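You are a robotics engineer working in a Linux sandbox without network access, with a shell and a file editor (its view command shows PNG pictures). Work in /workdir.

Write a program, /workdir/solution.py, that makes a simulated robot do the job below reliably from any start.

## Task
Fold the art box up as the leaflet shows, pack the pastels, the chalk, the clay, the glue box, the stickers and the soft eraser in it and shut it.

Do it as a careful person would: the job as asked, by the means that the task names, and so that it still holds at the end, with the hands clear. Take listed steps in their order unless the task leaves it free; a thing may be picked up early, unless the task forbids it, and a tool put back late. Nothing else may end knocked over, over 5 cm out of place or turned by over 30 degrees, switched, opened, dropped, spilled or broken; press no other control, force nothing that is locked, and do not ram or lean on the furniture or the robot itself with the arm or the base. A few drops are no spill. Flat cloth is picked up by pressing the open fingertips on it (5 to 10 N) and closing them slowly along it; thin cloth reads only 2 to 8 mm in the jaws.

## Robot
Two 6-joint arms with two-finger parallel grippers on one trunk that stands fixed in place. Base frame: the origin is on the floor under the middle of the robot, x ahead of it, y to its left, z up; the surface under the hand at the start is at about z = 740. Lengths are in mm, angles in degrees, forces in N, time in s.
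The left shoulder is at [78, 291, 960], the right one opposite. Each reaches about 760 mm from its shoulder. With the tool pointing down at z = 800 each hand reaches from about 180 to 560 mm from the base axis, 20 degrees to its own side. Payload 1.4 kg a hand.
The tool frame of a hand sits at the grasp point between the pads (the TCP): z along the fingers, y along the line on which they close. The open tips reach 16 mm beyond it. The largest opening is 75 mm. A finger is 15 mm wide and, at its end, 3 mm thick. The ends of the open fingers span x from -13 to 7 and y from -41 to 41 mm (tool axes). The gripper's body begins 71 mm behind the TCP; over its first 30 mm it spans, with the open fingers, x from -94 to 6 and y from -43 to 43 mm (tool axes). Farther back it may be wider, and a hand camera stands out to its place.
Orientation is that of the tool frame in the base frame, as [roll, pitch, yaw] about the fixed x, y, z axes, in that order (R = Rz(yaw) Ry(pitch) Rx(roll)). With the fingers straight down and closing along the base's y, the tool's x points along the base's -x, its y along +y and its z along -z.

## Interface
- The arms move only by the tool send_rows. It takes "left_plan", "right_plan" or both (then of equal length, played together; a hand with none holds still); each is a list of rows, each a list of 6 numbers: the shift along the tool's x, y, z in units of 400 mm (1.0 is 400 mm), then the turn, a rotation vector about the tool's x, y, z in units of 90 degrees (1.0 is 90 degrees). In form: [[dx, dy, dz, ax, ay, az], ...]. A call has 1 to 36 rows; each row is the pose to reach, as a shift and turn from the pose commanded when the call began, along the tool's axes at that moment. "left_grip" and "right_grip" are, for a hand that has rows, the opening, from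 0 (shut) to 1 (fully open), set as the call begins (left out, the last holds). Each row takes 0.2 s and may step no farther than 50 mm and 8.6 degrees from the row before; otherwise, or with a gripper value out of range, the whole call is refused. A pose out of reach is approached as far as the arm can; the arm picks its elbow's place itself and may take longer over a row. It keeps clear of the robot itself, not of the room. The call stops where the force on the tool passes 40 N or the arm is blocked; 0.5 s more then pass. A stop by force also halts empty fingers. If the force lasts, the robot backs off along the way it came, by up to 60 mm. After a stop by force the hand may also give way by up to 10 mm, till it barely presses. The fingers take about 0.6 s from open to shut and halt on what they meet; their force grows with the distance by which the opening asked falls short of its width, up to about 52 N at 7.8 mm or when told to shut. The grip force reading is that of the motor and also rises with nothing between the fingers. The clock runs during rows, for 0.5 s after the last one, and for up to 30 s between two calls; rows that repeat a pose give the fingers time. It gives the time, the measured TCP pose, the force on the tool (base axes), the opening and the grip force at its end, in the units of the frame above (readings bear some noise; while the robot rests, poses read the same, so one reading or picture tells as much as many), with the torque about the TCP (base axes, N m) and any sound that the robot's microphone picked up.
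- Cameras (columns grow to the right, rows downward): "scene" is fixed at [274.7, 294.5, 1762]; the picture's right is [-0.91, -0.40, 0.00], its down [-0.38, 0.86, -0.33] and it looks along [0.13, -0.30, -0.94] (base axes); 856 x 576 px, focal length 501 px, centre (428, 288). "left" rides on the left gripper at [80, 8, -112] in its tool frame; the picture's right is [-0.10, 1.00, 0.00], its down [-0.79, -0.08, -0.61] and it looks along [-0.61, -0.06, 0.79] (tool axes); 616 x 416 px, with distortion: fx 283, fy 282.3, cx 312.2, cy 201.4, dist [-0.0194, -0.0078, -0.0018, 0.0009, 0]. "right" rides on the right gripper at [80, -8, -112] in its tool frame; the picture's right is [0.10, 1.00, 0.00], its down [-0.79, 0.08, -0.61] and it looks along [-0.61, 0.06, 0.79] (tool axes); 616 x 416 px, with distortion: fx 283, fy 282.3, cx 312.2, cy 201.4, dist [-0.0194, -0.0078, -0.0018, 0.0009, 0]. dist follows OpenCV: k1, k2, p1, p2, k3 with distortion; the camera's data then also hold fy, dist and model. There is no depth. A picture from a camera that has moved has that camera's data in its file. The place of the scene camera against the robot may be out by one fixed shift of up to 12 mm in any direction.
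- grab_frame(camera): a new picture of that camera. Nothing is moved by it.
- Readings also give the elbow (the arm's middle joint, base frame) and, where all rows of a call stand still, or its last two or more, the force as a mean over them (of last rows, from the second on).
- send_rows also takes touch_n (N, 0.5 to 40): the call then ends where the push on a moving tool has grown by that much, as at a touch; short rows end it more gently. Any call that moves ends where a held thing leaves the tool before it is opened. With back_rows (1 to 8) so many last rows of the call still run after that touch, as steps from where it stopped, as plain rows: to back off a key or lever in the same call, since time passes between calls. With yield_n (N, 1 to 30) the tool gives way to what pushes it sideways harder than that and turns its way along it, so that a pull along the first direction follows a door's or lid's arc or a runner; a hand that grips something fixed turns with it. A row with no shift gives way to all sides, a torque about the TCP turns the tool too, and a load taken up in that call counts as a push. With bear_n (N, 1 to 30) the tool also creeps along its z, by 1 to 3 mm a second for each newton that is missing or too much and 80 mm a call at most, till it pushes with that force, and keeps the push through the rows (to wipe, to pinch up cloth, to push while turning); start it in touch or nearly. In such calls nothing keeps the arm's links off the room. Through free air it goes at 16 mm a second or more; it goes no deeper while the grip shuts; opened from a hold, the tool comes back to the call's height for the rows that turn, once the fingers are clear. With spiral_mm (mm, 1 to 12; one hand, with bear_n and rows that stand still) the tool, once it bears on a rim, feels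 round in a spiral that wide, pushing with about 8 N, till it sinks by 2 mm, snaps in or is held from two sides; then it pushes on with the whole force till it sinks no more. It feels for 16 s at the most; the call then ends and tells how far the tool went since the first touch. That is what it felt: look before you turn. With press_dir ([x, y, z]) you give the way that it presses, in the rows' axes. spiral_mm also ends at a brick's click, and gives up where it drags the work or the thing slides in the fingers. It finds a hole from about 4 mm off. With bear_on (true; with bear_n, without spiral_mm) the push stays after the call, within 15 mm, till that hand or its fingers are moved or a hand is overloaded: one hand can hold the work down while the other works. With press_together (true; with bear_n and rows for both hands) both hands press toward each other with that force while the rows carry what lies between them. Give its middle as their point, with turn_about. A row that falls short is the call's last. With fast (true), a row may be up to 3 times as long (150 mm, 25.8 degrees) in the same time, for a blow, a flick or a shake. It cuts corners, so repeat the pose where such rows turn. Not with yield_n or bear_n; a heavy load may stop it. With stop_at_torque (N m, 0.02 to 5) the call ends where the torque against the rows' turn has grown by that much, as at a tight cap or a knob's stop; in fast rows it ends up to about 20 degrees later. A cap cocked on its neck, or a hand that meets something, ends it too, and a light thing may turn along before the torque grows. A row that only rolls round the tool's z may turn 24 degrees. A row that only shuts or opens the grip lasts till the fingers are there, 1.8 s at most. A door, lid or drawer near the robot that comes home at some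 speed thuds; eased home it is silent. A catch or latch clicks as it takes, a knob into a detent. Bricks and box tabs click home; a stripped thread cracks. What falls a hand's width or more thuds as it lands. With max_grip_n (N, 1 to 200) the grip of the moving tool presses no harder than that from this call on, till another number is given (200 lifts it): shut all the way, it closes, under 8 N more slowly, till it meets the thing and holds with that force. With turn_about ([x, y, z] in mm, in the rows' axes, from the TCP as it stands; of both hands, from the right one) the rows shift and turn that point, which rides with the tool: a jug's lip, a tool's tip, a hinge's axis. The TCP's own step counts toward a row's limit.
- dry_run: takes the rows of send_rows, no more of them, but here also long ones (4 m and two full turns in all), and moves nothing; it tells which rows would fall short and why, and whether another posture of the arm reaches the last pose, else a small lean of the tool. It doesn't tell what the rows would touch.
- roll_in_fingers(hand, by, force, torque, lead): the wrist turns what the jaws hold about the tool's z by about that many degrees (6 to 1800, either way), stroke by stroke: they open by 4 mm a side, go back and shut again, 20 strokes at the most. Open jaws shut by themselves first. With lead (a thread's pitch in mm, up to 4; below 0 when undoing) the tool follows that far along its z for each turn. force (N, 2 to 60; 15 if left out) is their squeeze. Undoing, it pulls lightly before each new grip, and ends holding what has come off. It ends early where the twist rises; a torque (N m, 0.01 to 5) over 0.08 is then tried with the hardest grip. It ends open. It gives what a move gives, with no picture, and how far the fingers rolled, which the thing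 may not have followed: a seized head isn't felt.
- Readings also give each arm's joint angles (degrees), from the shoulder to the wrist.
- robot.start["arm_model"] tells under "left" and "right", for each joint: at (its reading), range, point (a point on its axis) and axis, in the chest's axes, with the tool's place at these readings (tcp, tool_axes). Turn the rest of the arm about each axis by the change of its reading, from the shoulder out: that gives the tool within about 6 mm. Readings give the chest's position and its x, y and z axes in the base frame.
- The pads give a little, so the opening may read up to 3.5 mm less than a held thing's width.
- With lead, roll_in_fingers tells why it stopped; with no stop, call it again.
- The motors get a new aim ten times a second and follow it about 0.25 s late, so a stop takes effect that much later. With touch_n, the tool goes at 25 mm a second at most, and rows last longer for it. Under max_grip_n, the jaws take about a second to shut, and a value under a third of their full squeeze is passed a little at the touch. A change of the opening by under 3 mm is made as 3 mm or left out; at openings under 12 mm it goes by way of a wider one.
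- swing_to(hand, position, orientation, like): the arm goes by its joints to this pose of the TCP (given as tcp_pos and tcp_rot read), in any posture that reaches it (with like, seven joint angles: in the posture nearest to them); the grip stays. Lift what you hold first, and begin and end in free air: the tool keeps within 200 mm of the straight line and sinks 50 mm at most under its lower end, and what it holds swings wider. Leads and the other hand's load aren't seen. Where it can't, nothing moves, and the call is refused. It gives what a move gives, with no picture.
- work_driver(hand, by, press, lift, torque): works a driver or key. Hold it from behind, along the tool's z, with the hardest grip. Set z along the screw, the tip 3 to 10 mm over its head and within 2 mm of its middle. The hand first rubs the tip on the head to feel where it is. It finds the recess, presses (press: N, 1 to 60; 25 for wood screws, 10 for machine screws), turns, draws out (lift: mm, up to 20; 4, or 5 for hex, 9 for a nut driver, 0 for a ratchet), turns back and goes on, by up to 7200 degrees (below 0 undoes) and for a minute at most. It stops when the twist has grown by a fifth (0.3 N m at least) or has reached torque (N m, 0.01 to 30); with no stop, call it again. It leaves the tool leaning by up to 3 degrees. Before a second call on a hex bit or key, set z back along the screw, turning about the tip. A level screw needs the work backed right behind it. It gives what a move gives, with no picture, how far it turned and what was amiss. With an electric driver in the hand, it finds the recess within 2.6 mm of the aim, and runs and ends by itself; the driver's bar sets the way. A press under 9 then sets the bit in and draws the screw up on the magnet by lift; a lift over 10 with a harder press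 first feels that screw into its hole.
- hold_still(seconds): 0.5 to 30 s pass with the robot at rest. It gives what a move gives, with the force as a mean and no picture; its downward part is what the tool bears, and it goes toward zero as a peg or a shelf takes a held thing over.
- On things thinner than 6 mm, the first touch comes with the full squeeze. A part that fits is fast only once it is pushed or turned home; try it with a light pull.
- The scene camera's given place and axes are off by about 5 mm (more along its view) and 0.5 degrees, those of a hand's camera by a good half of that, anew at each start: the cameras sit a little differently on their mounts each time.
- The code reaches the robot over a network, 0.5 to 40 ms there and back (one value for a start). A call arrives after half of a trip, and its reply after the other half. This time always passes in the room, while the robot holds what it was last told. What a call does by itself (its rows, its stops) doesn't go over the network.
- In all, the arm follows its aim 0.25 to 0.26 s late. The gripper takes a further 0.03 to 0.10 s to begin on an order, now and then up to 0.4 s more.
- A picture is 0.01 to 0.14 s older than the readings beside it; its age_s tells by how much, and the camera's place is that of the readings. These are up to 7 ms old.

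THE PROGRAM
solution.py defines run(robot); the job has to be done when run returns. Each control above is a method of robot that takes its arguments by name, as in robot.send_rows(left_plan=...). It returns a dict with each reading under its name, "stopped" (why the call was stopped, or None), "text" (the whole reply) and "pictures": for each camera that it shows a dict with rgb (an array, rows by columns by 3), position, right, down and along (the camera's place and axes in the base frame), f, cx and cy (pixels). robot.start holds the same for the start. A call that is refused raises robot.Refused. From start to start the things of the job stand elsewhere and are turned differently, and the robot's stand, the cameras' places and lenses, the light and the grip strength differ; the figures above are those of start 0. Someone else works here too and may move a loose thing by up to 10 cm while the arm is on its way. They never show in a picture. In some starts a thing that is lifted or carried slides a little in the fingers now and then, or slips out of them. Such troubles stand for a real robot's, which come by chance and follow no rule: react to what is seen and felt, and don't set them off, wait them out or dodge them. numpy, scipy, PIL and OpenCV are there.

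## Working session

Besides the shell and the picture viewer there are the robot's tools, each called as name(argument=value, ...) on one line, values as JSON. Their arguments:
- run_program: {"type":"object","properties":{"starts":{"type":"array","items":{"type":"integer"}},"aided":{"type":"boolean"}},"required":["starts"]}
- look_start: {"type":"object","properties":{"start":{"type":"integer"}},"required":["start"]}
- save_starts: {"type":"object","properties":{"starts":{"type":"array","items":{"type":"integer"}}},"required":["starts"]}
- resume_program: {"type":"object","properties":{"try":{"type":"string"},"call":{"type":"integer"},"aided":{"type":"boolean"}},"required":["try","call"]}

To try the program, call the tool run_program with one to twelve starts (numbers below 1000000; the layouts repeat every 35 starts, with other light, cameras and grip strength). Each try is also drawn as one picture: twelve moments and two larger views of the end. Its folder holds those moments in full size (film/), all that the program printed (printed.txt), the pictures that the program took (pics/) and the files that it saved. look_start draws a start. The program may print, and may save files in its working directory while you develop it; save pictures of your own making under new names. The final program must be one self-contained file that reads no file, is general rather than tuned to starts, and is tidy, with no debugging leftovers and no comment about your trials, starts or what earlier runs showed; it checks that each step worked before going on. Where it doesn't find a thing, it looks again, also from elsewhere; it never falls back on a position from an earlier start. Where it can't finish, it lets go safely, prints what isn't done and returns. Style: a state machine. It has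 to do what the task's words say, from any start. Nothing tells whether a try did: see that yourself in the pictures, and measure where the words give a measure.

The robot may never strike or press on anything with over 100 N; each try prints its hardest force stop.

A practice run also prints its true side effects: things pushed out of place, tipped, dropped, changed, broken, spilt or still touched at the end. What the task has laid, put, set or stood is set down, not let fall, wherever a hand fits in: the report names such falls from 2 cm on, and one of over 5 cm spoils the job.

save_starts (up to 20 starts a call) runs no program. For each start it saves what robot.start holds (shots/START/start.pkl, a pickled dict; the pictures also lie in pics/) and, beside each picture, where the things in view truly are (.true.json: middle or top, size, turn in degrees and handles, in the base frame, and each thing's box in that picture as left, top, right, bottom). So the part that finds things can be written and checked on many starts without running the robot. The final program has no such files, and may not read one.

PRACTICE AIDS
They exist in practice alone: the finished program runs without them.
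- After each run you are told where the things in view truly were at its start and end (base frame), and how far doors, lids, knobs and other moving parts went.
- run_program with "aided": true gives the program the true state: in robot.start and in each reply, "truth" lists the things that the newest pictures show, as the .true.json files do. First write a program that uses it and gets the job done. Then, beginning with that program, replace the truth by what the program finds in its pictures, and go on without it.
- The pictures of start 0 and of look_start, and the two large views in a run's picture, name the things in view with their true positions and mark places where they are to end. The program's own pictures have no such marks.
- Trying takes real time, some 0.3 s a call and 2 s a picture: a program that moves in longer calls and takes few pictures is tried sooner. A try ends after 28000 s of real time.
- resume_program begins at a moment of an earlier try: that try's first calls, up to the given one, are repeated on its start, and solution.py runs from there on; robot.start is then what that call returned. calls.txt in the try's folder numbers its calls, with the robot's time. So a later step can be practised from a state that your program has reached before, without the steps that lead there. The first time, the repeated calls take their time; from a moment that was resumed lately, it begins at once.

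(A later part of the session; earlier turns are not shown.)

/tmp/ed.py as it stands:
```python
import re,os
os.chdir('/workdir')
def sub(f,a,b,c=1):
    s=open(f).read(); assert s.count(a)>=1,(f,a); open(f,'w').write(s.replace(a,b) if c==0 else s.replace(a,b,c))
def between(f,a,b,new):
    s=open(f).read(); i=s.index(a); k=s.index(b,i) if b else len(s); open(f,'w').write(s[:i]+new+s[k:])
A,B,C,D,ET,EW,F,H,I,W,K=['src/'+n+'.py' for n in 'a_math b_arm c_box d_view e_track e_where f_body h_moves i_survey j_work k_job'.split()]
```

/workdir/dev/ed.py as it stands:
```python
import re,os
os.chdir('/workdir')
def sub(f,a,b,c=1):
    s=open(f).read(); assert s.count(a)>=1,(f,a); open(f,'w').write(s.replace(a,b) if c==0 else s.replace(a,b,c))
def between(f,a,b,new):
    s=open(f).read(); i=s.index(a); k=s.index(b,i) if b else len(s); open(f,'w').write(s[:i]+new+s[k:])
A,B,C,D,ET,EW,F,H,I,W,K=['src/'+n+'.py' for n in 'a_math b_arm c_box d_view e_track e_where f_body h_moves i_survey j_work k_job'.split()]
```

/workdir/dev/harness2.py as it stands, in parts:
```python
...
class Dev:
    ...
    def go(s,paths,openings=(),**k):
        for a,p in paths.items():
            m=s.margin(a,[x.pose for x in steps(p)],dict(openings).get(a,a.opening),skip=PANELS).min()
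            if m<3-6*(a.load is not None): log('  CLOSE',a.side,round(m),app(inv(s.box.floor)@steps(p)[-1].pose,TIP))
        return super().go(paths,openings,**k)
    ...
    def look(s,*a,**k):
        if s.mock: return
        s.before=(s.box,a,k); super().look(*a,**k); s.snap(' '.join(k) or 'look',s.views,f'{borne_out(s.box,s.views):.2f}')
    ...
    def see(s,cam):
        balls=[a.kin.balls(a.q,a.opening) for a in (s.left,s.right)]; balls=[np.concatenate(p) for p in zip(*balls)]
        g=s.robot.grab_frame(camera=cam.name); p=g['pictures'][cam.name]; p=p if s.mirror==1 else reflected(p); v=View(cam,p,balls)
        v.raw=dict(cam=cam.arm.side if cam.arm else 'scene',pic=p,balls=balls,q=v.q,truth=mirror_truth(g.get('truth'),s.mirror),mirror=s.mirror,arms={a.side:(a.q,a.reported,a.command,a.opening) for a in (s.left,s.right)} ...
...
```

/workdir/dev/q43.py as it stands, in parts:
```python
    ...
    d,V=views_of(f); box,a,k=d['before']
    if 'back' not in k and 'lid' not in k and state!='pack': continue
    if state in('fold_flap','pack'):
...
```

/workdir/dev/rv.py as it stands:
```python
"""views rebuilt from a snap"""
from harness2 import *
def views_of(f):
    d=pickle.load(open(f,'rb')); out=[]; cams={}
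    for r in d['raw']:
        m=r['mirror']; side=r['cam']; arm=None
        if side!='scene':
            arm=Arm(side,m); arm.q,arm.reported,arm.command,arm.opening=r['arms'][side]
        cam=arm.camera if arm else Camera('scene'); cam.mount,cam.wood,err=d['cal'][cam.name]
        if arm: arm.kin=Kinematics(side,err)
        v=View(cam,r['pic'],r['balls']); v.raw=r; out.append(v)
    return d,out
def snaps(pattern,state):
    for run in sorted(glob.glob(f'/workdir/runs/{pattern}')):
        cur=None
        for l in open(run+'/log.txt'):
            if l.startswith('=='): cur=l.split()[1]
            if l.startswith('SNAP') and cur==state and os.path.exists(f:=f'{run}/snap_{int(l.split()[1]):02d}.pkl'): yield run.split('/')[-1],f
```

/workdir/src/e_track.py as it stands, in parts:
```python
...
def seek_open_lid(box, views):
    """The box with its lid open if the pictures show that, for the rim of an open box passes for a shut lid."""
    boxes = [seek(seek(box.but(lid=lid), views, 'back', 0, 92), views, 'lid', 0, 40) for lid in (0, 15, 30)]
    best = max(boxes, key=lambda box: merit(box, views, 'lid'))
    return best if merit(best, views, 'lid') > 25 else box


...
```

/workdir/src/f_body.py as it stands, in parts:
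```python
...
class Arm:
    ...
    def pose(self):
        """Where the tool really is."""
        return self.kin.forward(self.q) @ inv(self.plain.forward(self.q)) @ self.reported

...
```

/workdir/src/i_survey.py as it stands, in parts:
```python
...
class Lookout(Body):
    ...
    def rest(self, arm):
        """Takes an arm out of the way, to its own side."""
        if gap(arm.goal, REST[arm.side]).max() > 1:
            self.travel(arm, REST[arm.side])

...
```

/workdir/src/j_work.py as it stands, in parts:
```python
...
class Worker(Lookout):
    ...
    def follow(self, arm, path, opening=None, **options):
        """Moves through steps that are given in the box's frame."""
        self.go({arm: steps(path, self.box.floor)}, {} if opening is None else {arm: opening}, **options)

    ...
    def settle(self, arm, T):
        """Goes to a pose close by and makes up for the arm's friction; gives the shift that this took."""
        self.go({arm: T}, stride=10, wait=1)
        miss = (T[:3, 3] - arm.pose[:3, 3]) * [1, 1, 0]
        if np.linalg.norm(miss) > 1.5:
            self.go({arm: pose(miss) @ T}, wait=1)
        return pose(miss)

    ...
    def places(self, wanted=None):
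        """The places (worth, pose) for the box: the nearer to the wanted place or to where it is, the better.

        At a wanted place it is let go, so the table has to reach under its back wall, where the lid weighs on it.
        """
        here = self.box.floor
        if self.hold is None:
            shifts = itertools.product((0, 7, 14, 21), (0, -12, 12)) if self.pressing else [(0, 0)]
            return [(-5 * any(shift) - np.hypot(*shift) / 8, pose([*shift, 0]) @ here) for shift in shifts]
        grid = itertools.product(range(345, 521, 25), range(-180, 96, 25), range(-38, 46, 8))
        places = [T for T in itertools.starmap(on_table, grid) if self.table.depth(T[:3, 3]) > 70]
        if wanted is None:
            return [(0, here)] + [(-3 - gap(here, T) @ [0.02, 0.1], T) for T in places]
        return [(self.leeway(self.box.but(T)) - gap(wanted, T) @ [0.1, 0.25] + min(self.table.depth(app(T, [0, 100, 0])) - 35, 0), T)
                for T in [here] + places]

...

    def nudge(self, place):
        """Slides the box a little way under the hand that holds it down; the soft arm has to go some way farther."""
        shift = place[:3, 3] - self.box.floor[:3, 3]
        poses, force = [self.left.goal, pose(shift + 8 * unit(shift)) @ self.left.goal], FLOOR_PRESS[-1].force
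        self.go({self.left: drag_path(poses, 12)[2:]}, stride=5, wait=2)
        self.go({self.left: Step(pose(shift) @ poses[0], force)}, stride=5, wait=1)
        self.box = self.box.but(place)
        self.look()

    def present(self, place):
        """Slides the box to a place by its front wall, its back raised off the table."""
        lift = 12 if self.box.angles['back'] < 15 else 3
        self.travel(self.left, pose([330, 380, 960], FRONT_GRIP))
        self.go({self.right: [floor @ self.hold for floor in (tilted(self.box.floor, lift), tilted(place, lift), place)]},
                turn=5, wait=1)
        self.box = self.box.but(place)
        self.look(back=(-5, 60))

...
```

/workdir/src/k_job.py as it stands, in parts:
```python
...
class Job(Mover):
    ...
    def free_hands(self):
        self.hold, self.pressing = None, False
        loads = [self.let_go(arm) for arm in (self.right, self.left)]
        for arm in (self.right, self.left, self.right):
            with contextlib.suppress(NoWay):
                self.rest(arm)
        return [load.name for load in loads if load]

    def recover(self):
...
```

```bash
cd /workdir/dev; cat > p_.py <<'E'
from ed import *
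sub(W,'''            shifts = itertools.product((0, 7, 14, 21), (0, -12, 12)) if self.pressing else [(0, 0)]
            return [(-5 * any(shift) - np.hypot(*shift) / 8, pose([*shift, 0]) @ here) for shift in shifts]
''','''            shifts = range(0, 29, 7) if self.pressing else [0]
            return [(-5 * bool(shift) - shift / 8, pose([shift, 0, 0]) @ here) for shift in shifts]
''')
between(W,'    def nudge(self, place):','    def present(self, place):','''    def nudge(self, place):
        """Pushes the box a little way by its far side, with the hand that holds it down."""
        left, clear = self.left, FLOOR_PRESS[1].pose
        at_side = pose([96 - left.opening / 2, 0, 0]) @ clear
        self.follow(left, [clear, at_side], stride=10)
        self.settle(left, place @ at_side)
        self.go({left: place @ clear}, stride=10)
        self.box = self.box.but(place)
        self.look()
        self.follow(left, FLOOR_PRESS[1:], stride=5, wait=1)

''')
sub(K,'''            self.rest(arm)
        ajar = 180''','''            self.rest(arm)
        self.box = seek_open_lid(self.box, self.views + [self.see(self.scene)])
        ajar = 180''')
E
python3 p_.py; sed -i "s/if 'back' not in k and 'lid' not in k and state!='pack': continue/if 'lid' not in k and state not in('pack','fold_flap'): continue/" q43.py; (timeout 500 python3 q43.py '07[58]_*' lower_lid tuck_flap check_lid > /tmp/a.txt 2>&1 &) ; timeout 500 python3 q43.py '08[17]_*' lower_lid tuck_flap check_lid fold_flap; sleep 15; cat /tmp/a.txt; cat usex.sh; cat mk2.py; tail -30 x.py
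```

```text
081_start2310 tuck_flap 35 [(18, 92, 40)] {'back': (91, 91, 89.7), 'lid': (83, 83, 84.5)} 0.5
081_start2316 tuck_flap 36 [(10, 82, 8)] {'back': (93, 93, 90.4), 'lid': (89, 89, 83.2)} 0.6
081_start2318 tuck_flap 44 [(18, 90, 14)] {'back': (90, 90, 89.6), 'lid': (84, 84, 84.7)} 0.5
081_start2324 tuck_flap 35 [(10, 90, 0)] {'back': (90, 90, 89.3), 'lid': (86, 86, 85.9)} 0.5
081_start2334 tuck_flap 34 [(9, 90, 4)] {'back': (90, 90, 90.0), 'lid': (85, 85, 84.0)} 0.5
087_start2418 tuck_flap 38 [(19, 80, 14)] {'back': (90, 90, 89.0), 'lid': (87, 87, 86.4)} 0.5
087_start2435 tuck_flap 36 [(11, 86, 0)] {'back': (90, 90, 88.7), 'lid': (86, 86, 87.1)} 0.5
087_start2442 tuck_flap 34 [(15, 86, 2)] {'back': (92, 92, 90.1), 'lid': (82, 82, 83.9)} 0.5
081_start2310 check_lid 36 [(26, 88, 40)] {'back': (86, 87, 87.7), 'lid': (45, 93, 94.4)} 0.9
081_start2312 check_lid 35 [(7, 90, 40)] {'back': (86, 86, 87.7), 'lid': (96, 96, 94.6)} 0.7
081_start2318 check_lid 45 [(10, 88, 38)] {'back': (87, 87, 87.7), 'lid': (94, 94, 93.6)} 0.9
081_start2323 fold_flap 28 [(-3, 26, 0)] {'back': (91, 25, 26.3), 'lid': (57, 0, None)} 0.7
081_start2323 fold_flap 29 [(-5, 20, 0)] {'back': (88, 23, None), 'lid': (89, 0, None)} 0.8
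081_start2323 fold_flap 30 [(38, 20, 0)] {'back': (24, 23, None), 'lid': (-2, 0, None)} 1.1
087_start2432 fold_flap 28 [(49, 26, 0)] {'back': (27, 26, 26.6), 'lid': (-1, 0, None)} 0.9
lower_lid 21 [-29. -29. -21. -10.  -3.]
tuck_flap 21 [-14.  -9.   3.  18.  19.]
check_lid 21 [-42. -29. -13.  10.  26.]
fold_flap 47 [ -5.   41.3  97.  149.7 161. ]
078_start2206 lower_lid 33 [(6, 58, 6)] {'back': (93, 93, 90.5), 'lid': (61, 61, 63.0)} 0.6
075_start2107 tuck_flap 48 [(7, 88, 0)] {'back': (94, 94, 88.9), 'lid': (81, 81, 86.9)} 0.5
075_start2126 tuck_flap 36 [(20, 88, 2)] {'back': (90, 90, 89.7), 'lid': (84, 84, 85.1)} 0.5
075_start2129 tuck_flap 37 [(13, 80, 16)] {'back': (91, 91, 90.2), 'lid': (82, 82, 83.7)} 0.5
075_start2130 tuck_flap 38 [(7, 88, 0)] {'back': (93, 93, 89.3), 'lid': (80, 80, 84.8)} 0.5
075_start2133 tuck_flap 36 [(7, 92, 40)] {'back': (92, 92, 89.8), 'lid': (82, 82, 84.6)} 0.5
078_start2206 tuck_flap 34 [(19, 68, 0)] {'back': (93, 93, 89.9), 'lid': (81, 81, 84.1)} 0.5
078_start2216 tuck_flap 32 [(12, 90, 0)] {'back': (92, 92, 90.2), 'lid': (81, 81, 83.7)} 0.5
078_start2224 tuck_flap 37 [(9, 90, 0)] {'back': (93, 93, 89.9), 'lid': (81, 81, 84.4)} 0.5
075_start2120 check_lid 36 [(16, 92, 40)] {'back': (86, 86, 87.9), 'lid': (96, 96, 94.4)} 0.7
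075_start2132 check_lid 38 [(20, 90, 40)] {'back': (88, 88, 87.8), 'lid': (93, 93, 94.5)} 0.8
075_start2133 check_lid 37 [(15, 88, 40)] {'back': (85, 85, 87.7), 'lid': (96, 96, 94.2)} 0.6
078_start2206 check_lid 35 [(16, 88, 28)] {'back': (87, 87, 87.7), 'lid': (94, 94, 93.9)} 0.9
078_start2209 check_lid 41 [(10, 84, 26)] {'back': (87, 87, 87.7), 'lid': (94, 94, 94.0)} 0.8
078_start2212 check_lid 40 [(15, 92, 38)] {'back': (89, 89, 87.7), 'lid': (91, 91, 94.6)} 0.9
078_start2244 check_lid 41 [(26, 92, 40)] {'back': (94, 91, 87.7), 'lid': (38, 89, 94.1)} 0.7
078_start2247 check_lid 43 [(9, 66, 30)] {'back': (91, 91, 87.7), 'lid': (89, 89, 94.6)} 0.8
lower_lid 22 [-29.  -27.9 -20.  -13.1   6. ]
tuck_flap 22 [-3.  -3.   3.  18.7 20. ]
check_lid 23 [-50.  -25.4  -1.   19.6  26. ]
printf "import sys; sys.path.insert(0,'/workdir/dev')\nfrom x import run\n" > /workdir/solution.py
cd /workdir/dev && python3 -c "import x"
"""mk2.py stop [from] [run]: offline reach check from a checkpoint, then write the dev stub"""
import sys,os,glob,pickle,traceback
from harness2 import *
import shots
class Mock:
    Refused=Exception
    def __init__(s): s.start={}; s.t=0; s.w={}
    def swing_to(s,**k): return dict(stopped=None,text='',time_s=s.t)
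    def hold_still(s,seconds): s.t+=seconds; return dict(stopped=None,text="",time_s=s.t)
    def send_rows(s,**k):
        r=dict(stopped=None,text='heard: click')
        for n in ('left','right'):
            if n+'_grip' in k: s.w[n]=max(k[n+'_grip']*75,2 if k.get('max_grip_n')!=GRIP_FORCE else 0)
        s.t+=.2*len(k.get('left_plan') or k['right_plan'])+.5; r['time_s']=s.t; return r
class MockJob(DevJob):
    def check_lid(s): return None
    def note(s,r):
        if 'left_tcp_pos' in r: return super().note(r)
        for a in (s.left,s.right): a.q=a.kin.inverse(a.goal)[0]; a.reported=a.plain.forward(a.q); a.opening=s.robot.r.w.get(a.name,a.opening)
        if getattr(s,'working','')=='lock_front': s.right.opening=9
        s.t=r['time_s']; s.heard+='click'; return r
    def plan_move(s,*a):
        r=super().plan_move(*a); s.width=r and r[1].width; return r
    def grip(s,arm,o,*a,**k):
        super().grip(arm,o,*a,**k)
        if k.get('max_grip_n')==GRIP_FORCE: arm.opening=s.robot.r.w[arm.name]=s.width
        elif o==0 and k: arm.opening=s.robot.r.w[arm.name]=9
def brief(f='log.txt'): return ''.join(l for l in open(f) if not l.startswith('  ') or any(k in l for k in ('CLOSE','route')))
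if __name__=='__main__':
    stop=sys.argv[1] if len(sys.argv)>1 and sys.argv[1]!='-' else None
    open('/workdir/solution.py','w').write(f"import sys; sys.path.insert(0,'/workdir/dev')\nfrom harness2 import *\ndef run(robot): launch(robot,{stop!r})\n")
    if len(sys.argv)>2:
        m=Mock(); os.makedirs('/tmp/mock',exist_ok=True); os.chdir('/tmp/mock')
        f=max(glob.glob(f'/workdir/runs/{sys.argv[3] if len(sys.argv)>3 else "*"}/k2_{sys.argv[2]}_*.pkl'),key=os.path.getmtime); ck=pickle.load(open(f,'rb')); os.utime(f)
        print('resume',f.split('/')[3],'call',ck['n']); m.start['time_s']=m.t=ck['d']['t']
        try: launch(m,stop,MockJob); print(brief(),'mock ok')
        except Exception: print(open('log.txt').read()[-1500:])
from harness2 import *
class X(DevJob):
    def tell(s,tag):
        V=[s.see(c) for c in (s.scene,s.right.camera)]
        T={NAME[t['name']]:t for v in V for t in v.raw['truth'] if t['name'] in NAME}
        return {SHORT[k]:round(T[k]['now'],1) for k in ('front','top') if k in T}
    def lock_front(self):
        right, self.heard = self.right, ''
        self.follow(right, [clamp_step(29, -13, 3, -78), clamp_step(29, -5, 3, -81)], 0, turn=2, wait=2, max_grip_n=200)
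        self.follow(right, clamp_step(29), 0, turn=3, wait=4, max_grip_n=6)
        y0 = app(inv(self.box.floor) @ right.pose, TIP)[1]
        self.follow(right, clamp_step(36, 0, 14), stride=6, wait=1)
        y = app(inv(self.box.floor) @ right.pose, TIP)[1] + 1
        log('y0',round(y0,1),'y',round(y-1,1),self.tell(''))
        self.follow(right, clamp_step(36, 0, 8), 16, wait=4, max_grip_n=200)
        self.follow(right, [clamp_step(30, y=y - 1), clamp_step(-12, y=y)], wait=1)
        self.follow(right, clamp_step(-10, y=y), 0, wait=3)
        for d in range(0,9):
            self.follow(right, clamp_step(-10, y=y+d),wait=1); a=app(inv(self.box.floor) @ right.pose, TIP)
            self.follow(right, [clamp_step(-2, 0, force, y+d) for force in (4, 25)], stride=8, wait=2)
            b=app(inv(self.box.floor) @ right.pose, TIP); F=right.force[2]
            self.follow(right, [clamp_step(-2, y=y+d),clamp_step(-10, y=y+d)])
            log('d',d,a[1:],b[1:],round(F),self.tell(''))
            if b[2]<47: break
        return 'back_ears'
def run(robot): launch(robot,'back_ears',X)
import harness2; harness2.MAXREC=0
```

```bash
cd /workdir; cat dev/q43.py; grep -n "def merit" -A75 src/e_track.py
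```

```text
from rv import *
import sys
pat=sys.argv[1]; R={}
for state in sys.argv[2:]:
  for run,f in snaps(pat,state):
    d,V=views_of(f); box,a,k=d['before']
    if 'lid' not in k and state not in('pack','fold_flap'): continue
    if state in('fold_flap','pack'):
        box=box.but(back=88,lid=94,flap=90); k=dict(back=(0,92),lid=(0,100))
    box=box.but(on_table(*box.floor[:2,3],yaw_of(box.floor)))
    import lib; rec=[]
    def spy(box,views,f=seek_open_lid):
        boxes = [seek(seek(box.but(lid=lid), views, 'back', 0, 92), views, 'lid', 0, 40) for lid in (0, 15, 30)]
        best = max(boxes, key=lambda box: merit(box, views, 'lid'))
        rec.append((round(merit(best,views,'lid')),best.angles['back'],best.angles['lid']))
        return best if rec[-1][0]>25 else box
    track.__globals__['seek_open_lid']=spy
    t0=time.process_time(); b=track(box,V,k,ON_TABLE).box
    T={NAME[t['name']]:t['now'] for v in V for t in v.raw['truth'] if 'now' in t}
    R.setdefault(state,[]).append(rec[0][0])
    if (rec[0][0]>5 if state not in('fold_flap','pack') else rec[0][0]<50): print(run,state,f[-6:-4],[tuple(map(int,r)) for r in rec],{n:(round(b.angles[n]),round(d['box'].angles[n]),T.get(n)) for n in ('back','lid')},round(time.process_time()-t0,1),flush=True)
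for k,v in R.items(): print(k,len(v),np.percentile(v,[0,5,50,95,100]))
149:def merit(box, views, crease):
150-    """By how much the pictures bear out the panels that a crease carries; below 0 they speak against them."""
151-    found, count = support(box, views, CARRIES[crease], radius=4)
152-    return found - 0.55 * count
153-
154-
155-def seek(box, views, crease, low, high):
156-    """The box with a crease at the angle between low and high that the pictures bear out best."""
157-    def score(angle):
158-        return merit(box.but(**{crease: angle}), views, crease) - 0.1 * abs(angle - box.angles[crease])
159-
160-    return box.but(**{crease: max(np.arange(low, high + 1, 2 if crease in ('back', 'lid') else 4.0), key=score)})
161-
162-
163-def seek_open_lid(box, views):
164-    """The box with its lid open if the pictures show that, for the rim of an open box passes for a shut lid."""
165-    boxes = [seek(seek(box.but(lid=lid), views, 'back', 0, 92), views, 'lid', 0, 40) for lid in (0, 15, 30)]
166-    best = max(boxes, key=lambda box: merit(box, views, 'lid'))
167-    return best if merit(best, views, 'lid') > 25 else box
168-
169-
170-ON_TABLE, IN_HAND = np.array([5, 5, 0.3, 0.2, 0.2, 2]), np.array([4, 4, 3, 3, 1.5, 2])
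171-
172-
173-def track(box, views, ranges, doubt):
174-    """Fits the box to new pictures. The creases in ranges may be anywhere in them, and the floor is off by doubt."""
175-    known = ~np.any([CARRIES[name] for name in ranges] + [np.zeros(len(NAMES), bool)], 0)
176-    box = refine(box, views, {'floor': doubt}, (14, 10, 7, 5, 3), panels=known).box
177-    for name in ranges:
178-        box = seek(box, views, name, *ranges[name])
179-        box = seek_open_lid(box, views) if name == 'lid' else box
180-    spread = {name: 6 if name in ranges else 1.5 for name in NAMES[1:] if name in ranges or box.angles[name]}
181-    return refine(box, views, {'floor': doubt / 2, **spread}, (6, 4, 3, 2))
182-
183-
184-def locate(box, views, scale=1):
185-    """The box, moved to where its panels best cover what looks like card; a larger scale seeks farther."""
186-    points = app(inv(box.floor), rim_of(box, -8))[::6]
187-    floors = np.array([box.floor @ pose([x, y, 0], R) for R in map(Rz, scale * np.arange(-42, 43, 6))
188-                       for x, y in itertools.product(scale * np.arange(-132, 133, 12), repeat=2)])
189-    points = points @ np.swapaxes(floors[:, :3, :3], 1, 2) + floors[:, None, :3, 3]
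190-    scores = sum(sample((view.card - 2 * view.like((0, 0), 0.15) - 0.5) * view.free, view.project(points)).sum(1) for view in views)
191-    return box.but(floors[scores.argmax()])
192-
193-
194-def swivel(box, view, most):
195-    """The camera's turn that best puts card within the flat blank's outline and wood beyond it, and its score."""
196-    inner, outer = rim_of(box, -10), rim_of(box, 10)
197-    rim = np.flatnonzero(box.room(outer, 0) > 4)[::2]
198-    angles = np.array(list(itertools.product(np.linspace(-most, most, 13), repeat=3)))
199-    turns = Rotation.from_rotvec(angles, degrees=True).as_matrix()
200-    evidence = cv2.GaussianBlur(view.blank * view.free, (0, 0), 2)
201-    inner, outer = (sample(evidence, view.project(app(view.pose, app(inv(view.pose), points[rim]) @ turns)))
202-                    for points in (inner, outer))
203-    scores = (np.minimum(inner, -outer) + np.minimum(inner, 0)).sum(1) - 3 * ((angles / most) ** 2).sum(1)
204-    return pose(R=turns[scores.argmax()]), scores.max()
205-
206-
207-HAND_MOUNT_DOUBT, SCENE_MOUNT_DOUBT = np.repeat([2, 0.3], 3), np.repeat([8, 0.5], 3)
208-ARM_DOUBT = np.array([0.7, 0.6, 0.6, 3.5, 2.5, 3, 2, 3.5, 2, 0.3, 0.4])
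209-
210-
211-def calibrate(box, views, doubt):
212-    """Fits the arms' errors, the cameras' mounts and the flat blank's place to pictures of the blank.
213-
214-    doubt is how many degrees off the hands' views may be; the scene camera is always near its given place.
215-    """
216-    sightings = []
217-    for view in views:
218-        view.pose = view.expected() if view.camera.arm else view.given
219-        view.pose = view.pose @ swivel(box, view, doubt if view.camera.arm else 1.5)[0]
220-        fit = refine(box, [view], {}, (20, 14, 9, 6, 4, 2, 2), np.repeat([20, 3], 3), outline=True)
221-        found, count = support(box, [view], radius=1)
222-        if found > max(25, 0.65 * count):
223-            spread = np.linalg.inv(fit.information[6:, 6:] + 1e-4 * np.eye(6)) + np.diag(view.camera.wobble ** 2) / 2
224-            sightings.append((view, inv(box.floor) @ view.pose, np.linalg.cholesky(np.linalg.inv(spread)).T))
```

```bash
cd /workdir; grep -n "def lower_lid" -A170 src/k_job.py
```

```text
478:    def lower_lid(self):
479-        """Pushes the lid over till its wings are in the box and its flap lies on the right hand's inner finger."""
480-        left, right, raised = self.left, self.right, 2 + len(LID_RAISING)
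481-        self.rest(left)
482-        self.hold_front()
483-        self.inspect(left, back=(0, 60))
484-        if self.box.angles['back'] < 15:
485-            return 'raise_lid'
486-        self.closing = path = self.choose(left, closing_ways(self.box)).path
487-        self.approach(left, path, 0)
488-        self.follow(left, path[1], wait=1)
489-        self.follow(left, path[2:raised], stride=12, wait=20)
490-        self.grip(right, HORN_OPENING)
491-        self.hold, horn = None, horn_step(HORN_LEANS[0], 8, 1.5, 5)
492-        self.follow(right, [clamp_step(12), horn_step(HORN_LEANS[0], 6), horn], stride=8, wait=1)
493-        self.follow_both(path[raised:raised + len(LID_LOWERING)], horn, stride=8, wait=1)
494-        self.box = self.box.but(back=90, lid=62)
495-        self.look(back=(60, 92), lid=(20, 95))
496-        if self.box.angles['lid'] < 54:
497-            raise Trouble('the lid does not come down')
498-        return 'tuck_flap'
499-
500-    def tuck_flap(self):
501-        """Stands the shoehorn up, so that the flap slides down it into the box as the lid is pushed on."""
502-        self.follow(self.right, [horn_step(lean) for lean in HORN_LEANS], turn=4, wait=1)
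503-        self.follow(self.left, self.closing[-1 - len(LID_TUCKING):-1], stride=5, wait=2)
504-        self.box = self.box.but(lid=82, flap=100)
505-        self.look(lid=(45, 95))
506-        self.rep('tucked', self.left)
507-        if self.box.angles['lid'] < 74:
508-            raise Trouble('the flap does not go in')
509-        return 'press_lid'
510-
511-    def press_lid(self):
512-        """Draws the shoehorn out and presses the lid home."""
513-        left, (far, steep) = self.left, HORN_LEANS
514-        T, out = inv(self.box.floor) @ left.pose, horn_step(far).pose
515-        home = up(T, 55 - app(T, TIP)[2])
516-        self.follow_both(Step(up(T, -8), (0, 0, -7)), [horn_step((far + steep) / 2), out, out @ pose([0, 0, -35])],
517-                         {self.right: HORN_OPENING + 5}, stride=8, turn=6)
518-        self.rep('out', left)
519-        self.follow(left, Step(home, (0, 0, -9)), stride=6, wait=25)
520-        self.rep('pressed', left)
521-        self.box = self.box.but(lid=90, flap=90)
522-        self.follow(left, [home, up(home, 15)], stride=3)
523-        self.lift_off(left)
524-        return 'check_lid'
525-
526-    def check_lid(self):
527-        """Looks whether the lid stays shut with the hands clear, and presses it again if it stands ajar."""
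528-        self.inspect((self.left, self.right)[self.visits['check_lid'] % 2], back=(0, 92), lid=(0, 100))
529-        for arm in (self.right, self.left):
530-            self.rest(arm)
531-        self.box = seek_open_lid(self.box, self.views + [self.see(self.scene)])
532-        ajar = 180 - self.box.angles['back'] - self.box.angles['lid']
533-        if ajar < 4:
534-            print('The box is folded up, packed and shut.')
535-            return None
536-        if ajar > 17:
537-            self.inspect(self.left, **LID)
538-            return 'fold_wings'
539-        spot = app(self.box.but(back=88, lid=94)['lid'], [130, 0, -CARD / 2])
540-        options = [(arm, pokes(arm, [spot], *stance)[0]) for stance in STANCES for arm in (self.left, self.right)]
541-        arm, T = max(options, key=lambda option: min(self.margin(option[0], [option[1], up(option[1], 60)], 0).min(), 10))
542-        self.travel(arm, up(T, 60), 0)
543-        self.go({arm: [up(T, 30), T, Step(T, 12 * DOWN)]}, stride=5, wait=25)
544-        self.go({arm: [T, up(T, 15), up(T, 60)]}, stride=3)
545-        return 'check_lid'
546-
547-
548-def run(robot):
549-    job, state = Job(robot), 'survey'
550-    while state:
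551-        state = job.step(state)
```

```bash
cd /workdir/dev; cat > /tmp/e.py <<'EOF'
from ed import *
sub(ET,"views, 'back', 0, 92), views, 'lid', 0, 40) for lid in (0, 15, 30)]","views, 'back', 0, 56), views, 'lid', 0, 36) for lid in (0, 15, 30)]")
EOF
PYTHONPATH=. python3 /tmp/e.py; sed -i "s/'back', 0, 92), views, 'lid', 0, 40)/'back', 0, 56), views, 'lid', 0, 36)/" q43.py; ls ../runs | tail -40 | tr '\n' ' '; ls ../runs | grep -c . ; time python3 q43.py '0[789][0-9]_*' lower_lid tuck_flap check_lid 2>&1 | tail -40
```

```text
087_start2443 087_start2444 087_start2445 087_start2448 088_start3000 088_start3001 088_start3002 088_start3003 088_start3004 088_start3005 088_start3006 088_start3007 088_start3008 088_start3009 088_start3010 088_start3011 089_start2433 090_start2445 091_start2433 092_start2444 093_start2428 094_start2433 095_start3012 095_start3013 095_start3014 095_start3015 095_start3016 095_start3017 095_start3018 095_start3019 095_start3020 095_start3021 095_start3022 095_start3023 096_start3018 097_start3018 098_start3018 099_start3018 100_start3018 101_start3018 229
Traceback (most recent call last):
  File "/workdir/dev/q43.py", line 5, in <module>
    for run,f in snaps(pat,state):
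                 ~~~~~^^^^^^^^^^^
  File "/workdir/dev/rv.py", line 16, in snaps
    for l in open(run+'/log.txt'):
             ~~~~^^^^^^^^^^^^^^^^
FileNotFoundError: [Errno 2] No such file or directory: '/workdir/runs/074_start2018/log.txt'
real	0m0.645s
user	0m0.671s
sys	0m0.076s
```

```bash
cd /workdir/dev; sed -n 10,30p rv.py; sed -i "s|for l in open(run+'/log.txt'):|for l in (open(run+'/log.txt') if os.path.exists(run+'/log.txt') else []):|" rv.py; grep -q "import.*os" rv.py || sed -i '1i import os' rv.py;  time python3 q43.py '0[789][0-9]_*' lower_lid tuck_flap check_lid 2>&1 | tail -40
```

```text
        if arm: arm.kin=Kinematics(side,err)
        v=View(cam,r['pic'],r['balls']); v.raw=r; out.append(v)
    return d,out
def snaps(pattern,state):
    for run in sorted(glob.glob(f'/workdir/runs/{pattern}')):
        cur=None
        for l in open(run+'/log.txt'):
            if l.startswith('=='): cur=l.split()[1]
            if l.startswith('SNAP') and cur==state and os.path.exists(f:=f'{run}/snap_{int(l.split()[1]):02d}.pkl'): yield run.split('/')[-1],f
078_start2206 lower_lid 33 [(6, 54, 12)] {'back': (93, 93, 90.5), 'lid': (61, 61, 63.0)} 0.4
078_start2206 tuck_flap 34 [(20, 54, 12)] {'back': (93, 93, 89.9), 'lid': (81, 81, 84.1)} 0.4
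lower_lid 45 [-95.  -79.  -40.  -23.2   6. ]
tuck_flap 45 [-79.  -66.8 -26.   -7.4  20. ]
check_lid 46 [-124.   -91.5  -54.5  -27.    -8. ]
real	1m10.395s
user	1m16.787s
sys	0m0.455s
```

```bash
cd /workdir/dev; time python3 q43.py '08[0-7]_*' fold_flap pack 2>&1 | tail -20; cat x.py; cat usex.sh; cat mk2.py; grep -n "==" ../runs/096_start3018/log.txt
```

```text
081_start2323 pack 32 [(27, 20, 0)] {'back': (24, 22, None), 'lid': (-4, 0, None)} 0.7
081_start2323 pack 33 [(-14, 54, 14)] {'back': (88, 22, 22.3), 'lid': (89, 0, None)} 0.7
081_start2323 pack 35 [(-31, 56, 36)] {'back': (91, 22, 22.3), 'lid': (88, 0, None)} 0.7
081_start2323 pack 37 [(31, 20, 0)] {'back': (24, 22, 22.3), 'lid': (-6, 0, -0.7)} 0.7
081_start2323 pack 39 [(29, 20, 0)] {'back': (24, 22, 22.3), 'lid': (-5, 0, -0.7)} 0.8
081_start2323 pack 41 [(28, 20, 0)] {'back': (24, 22, None), 'lid': (-5, 0, -0.7)} 0.7
081_start2323 pack 43 [(28, 20, 0)] {'back': (24, 22, 22.3), 'lid': (-5, 0, -0.7)} 0.7
081_start2323 pack 45 [(25, 20, 0)] {'back': (90, 22, 22.3), 'lid': (90, 0, -0.7)} 0.7
081_start2325 pack 33 [(41, 22, 0)] {'back': (22, 22, 22.6), 'lid': (0, 0, None)} 0.7
081_start2344 pack 31 [(37, 14, 16)] {'back': (16, 22, 23.0), 'lid': (11, 0, None)} 0.6
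087_start2418 pack 33 [(49, 24, 2)] {'back': (20, 21, 22.3), 'lid': (1, 0, None)} 0.7
087_start2432 pack 33 [(41, 20, 0)] {'back': (22, 22, None), 'lid': (-3, 0, -0.6)} 0.7
087_start2442 pack 27 [(42, 24, 0)] {'back': (26, 22, 23.2), 'lid': (-3, 0, -0.6)} 0.7
087_start2442 pack 29 [(34, 24, 0)] {'back': (22, 22, 23.2), 'lid': (1, 0, None)} 0.7
087_start2444 pack 29 [(41, 20, 2)] {'back': (21, 21, 22.6), 'lid': (1, 0, -0.7)} 0.7
087_start2445 pack 31 [(36, 22, 4)] {'back': (23, 23, 23.5), 'lid': (0, 0, None)} 0.7
087_start2445 pack 33 [(37, 14, 16)] {'back': (19, 23, 23.5), 'lid': (8, 0, None)} 0.7
087_start2448 pack 29 [(42, 26, 0)] {'back': (24, 22, 22.5), 'lid': (-2, 0, None)} 0.7
fold_flap 47 [ -5.   41.3  97.  149.7 161. ]
pack 169 [-31.   32.2 110.  180.  208. ]
from harness2 import *
class X(DevJob):
    def tell(s,tag):
        V=[s.see(c) for c in (s.scene,s.right.camera)]
        T={NAME[t['name']]:t for v in V for t in v.raw['truth'] if t['name'] in NAME}
        return {SHORT[k]:round(T[k]['now'],1) for k in ('front','top') if k in T}
    def lock_front(self):
        right, self.heard = self.right, ''
        self.follow(right, [clamp_step(29, -13, 3, -78), clamp_step(29, -5, 3, -81)], 0, turn=2, wait=2, max_grip_n=200)
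        self.follow(right, clamp_step(29), 0, turn=3, wait=4, max_grip_n=6)
        y0 = app(inv(self.box.floor) @ right.pose, TIP)[1]
        self.follow(right, clamp_step(36, 0, 14), stride=6, wait=1)
        y = app(inv(self.box.floor) @ right.pose, TIP)[1] + 1
        log('y0',round(y0,1),'y',round(y-1,1),self.tell(''))
        self.follow(right, clamp_step(36, 0, 8), 16, wait=4, max_grip_n=200)
        self.follow(right, [clamp_step(30, y=y - 1), clamp_step(-12, y=y)], wait=1)
        self.follow(right, clamp_step(-10, y=y), 0, wait=3)
        for d in range(0,9):
            self.follow(right, clamp_step(-10, y=y+d),wait=1); a=app(inv(self.box.floor) @ right.pose, TIP)
            self.follow(right, [clamp_step(-2, 0, force, y+d) for force in (4, 25)], stride=8, wait=2)
            b=app(inv(self.box.floor) @ right.pose, TIP); F=right.force[2]
            self.follow(right, [clamp_step(-2, y=y+d),clamp_step(-10, y=y+d)])
            log('d',d,a[1:],b[1:],round(F),self.tell(''))
            if b[2]<47: break
        return 'back_ears'
def run(robot): launch(robot,'back_ears',X)
import harness2; harness2.MAXREC=0
printf "import sys; sys.path.insert(0,'/workdir/dev')\nfrom x import run\n" > /workdir/solution.py
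cd /workdir/dev && python3 -c "import x"
"""mk2.py stop [from] [run]: offline reach check from a checkpoint, then write the dev stub"""
import sys,os,glob,pickle,traceback
from harness2 import *
import shots
class Mock:
    Refused=Exception
    def __init__(s): s.start={}; s.t=0; s.w={}
    def swing_to(s,**k): return dict(stopped=None,text='',time_s=s.t)
    def hold_still(s,seconds): s.t+=seconds; return dict(stopped=None,text="",time_s=s.t)
    def send_rows(s,**k):
        r=dict(stopped=None,text='heard: click')
        for n in ('left','right'):
            if n+'_grip' in k: s.w[n]=max(k[n+'_grip']*75,2 if k.get('max_grip_n')!=GRIP_FORCE else 0)
        s.t+=.2*len(k.get('left_plan') or k['right_plan'])+.5; r['time_s']=s.t; return r
class MockJob(DevJob):
    def check_lid(s): return None
    def note(s,r):
        if 'left_tcp_pos' in r: return super().note(r)
        for a in (s.left,s.right): a.q=a.kin.inverse(a.goal)[0]; a.reported=a.plain.forward(a.q); a.opening=s.robot.r.w.get(a.name,a.opening)
        if getattr(s,'working','')=='lock_front': s.right.opening=9
        s.t=r['time_s']; s.heard+='click'; return r
    def plan_move(s,*a):
        r=super().plan_move(*a); s.width=r and r[1].width; return r
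    def grip(s,arm,o,*a,**k):
        super().grip(arm,o,*a,**k)
        if k.get('max_grip_n')==GRIP_FORCE: arm.opening=s.robot.r.w[arm.name]=s.width
        elif o==0 and k: arm.opening=s.robot.r.w[arm.name]=9
def brief(f='log.txt'): return ''.join(l for l in open(f) if not l.startswith('  ') or any(k in l for k in ('CLOSE','route')))
if __name__=='__main__':
    stop=sys.argv[1] if len(sys.argv)>1 and sys.argv[1]!='-' else None
    open('/workdir/solution.py','w').write(f"import sys; sys.path.insert(0,'/workdir/dev')\nfrom harness2 import *\ndef run(robot): launch(robot,{stop!r})\n")
    if len(sys.argv)>2:
        m=Mock(); os.makedirs('/tmp/mock',exist_ok=True); os.chdir('/tmp/mock')
        f=max(glob.glob(f'/workdir/runs/{sys.argv[3] if len(sys.argv)>3 else "*"}/k2_{sys.argv[2]}_*.pkl'),key=os.path.getmtime); ck=pickle.load(open(f,'rb')); os.utime(f)
        print('resume',f.split('/')[3],'call',ck['n']); m.start['time_s']=m.t=ck['d']['t']
        try: launch(m,stop,MockJob); print(brief(),'mock ok')
        except Exception: print(open('log.txt').read()[-1500:])
1:== survey at call 23, 22 s, cpu 14.4
5:== plan_work at call 74, 114 s, cpu 25.3
15:== drag_blank at call 90, 154 s, cpu 5.0
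23:== drag_blank at call 106, 183 s, cpu 1.2
32:== drag_blank at call 124, 209 s, cpu 1.2
34:== hook_side at call 129, 214 s, cpu 0.4
39:== carry_blank at call 145, 250 s, cpu 0.2
43:== raise_sides at call 154, 266 s, cpu 0.5
47:== raise_sides at call 166, 304 s, cpu 0.7
51:== raise_sides at call 174, 323 s, cpu 0.6
52:== front_ears at call 174, 323 s, cpu 0.0
58:== front_ears at call 187, 348 s, cpu 0.7
76:== recover at call 207, 395 s, cpu 6.8
80:== front_ears at call 219, 410 s, cpu 1.1
87:== front_ears at call 234, 439 s, cpu 0.8
105:== recover at call 254, 483 s, cpu 4.4
109:== front_ears at call 266, 500 s, cpu 1.2
127:== recover at call 289, 555 s, cpu 3.7
131:== front_ears at call 301, 570 s, cpu 1.1
148:== recover at call 324, 625 s, cpu 4.5
152:== front_ears at call 336, 641 s, cpu 1.0
169:== recover at call 359, 695 s, cpu 4.4
173:== front_ears at call 371, 710 s, cpu 1.1
189:== recover at call 394, 765 s, cpu 4.2
193:== front_ears at call 406, 780 s, cpu 1.1
real	2m43.970s
user	3m12.337s
sys	0m0.949s
```

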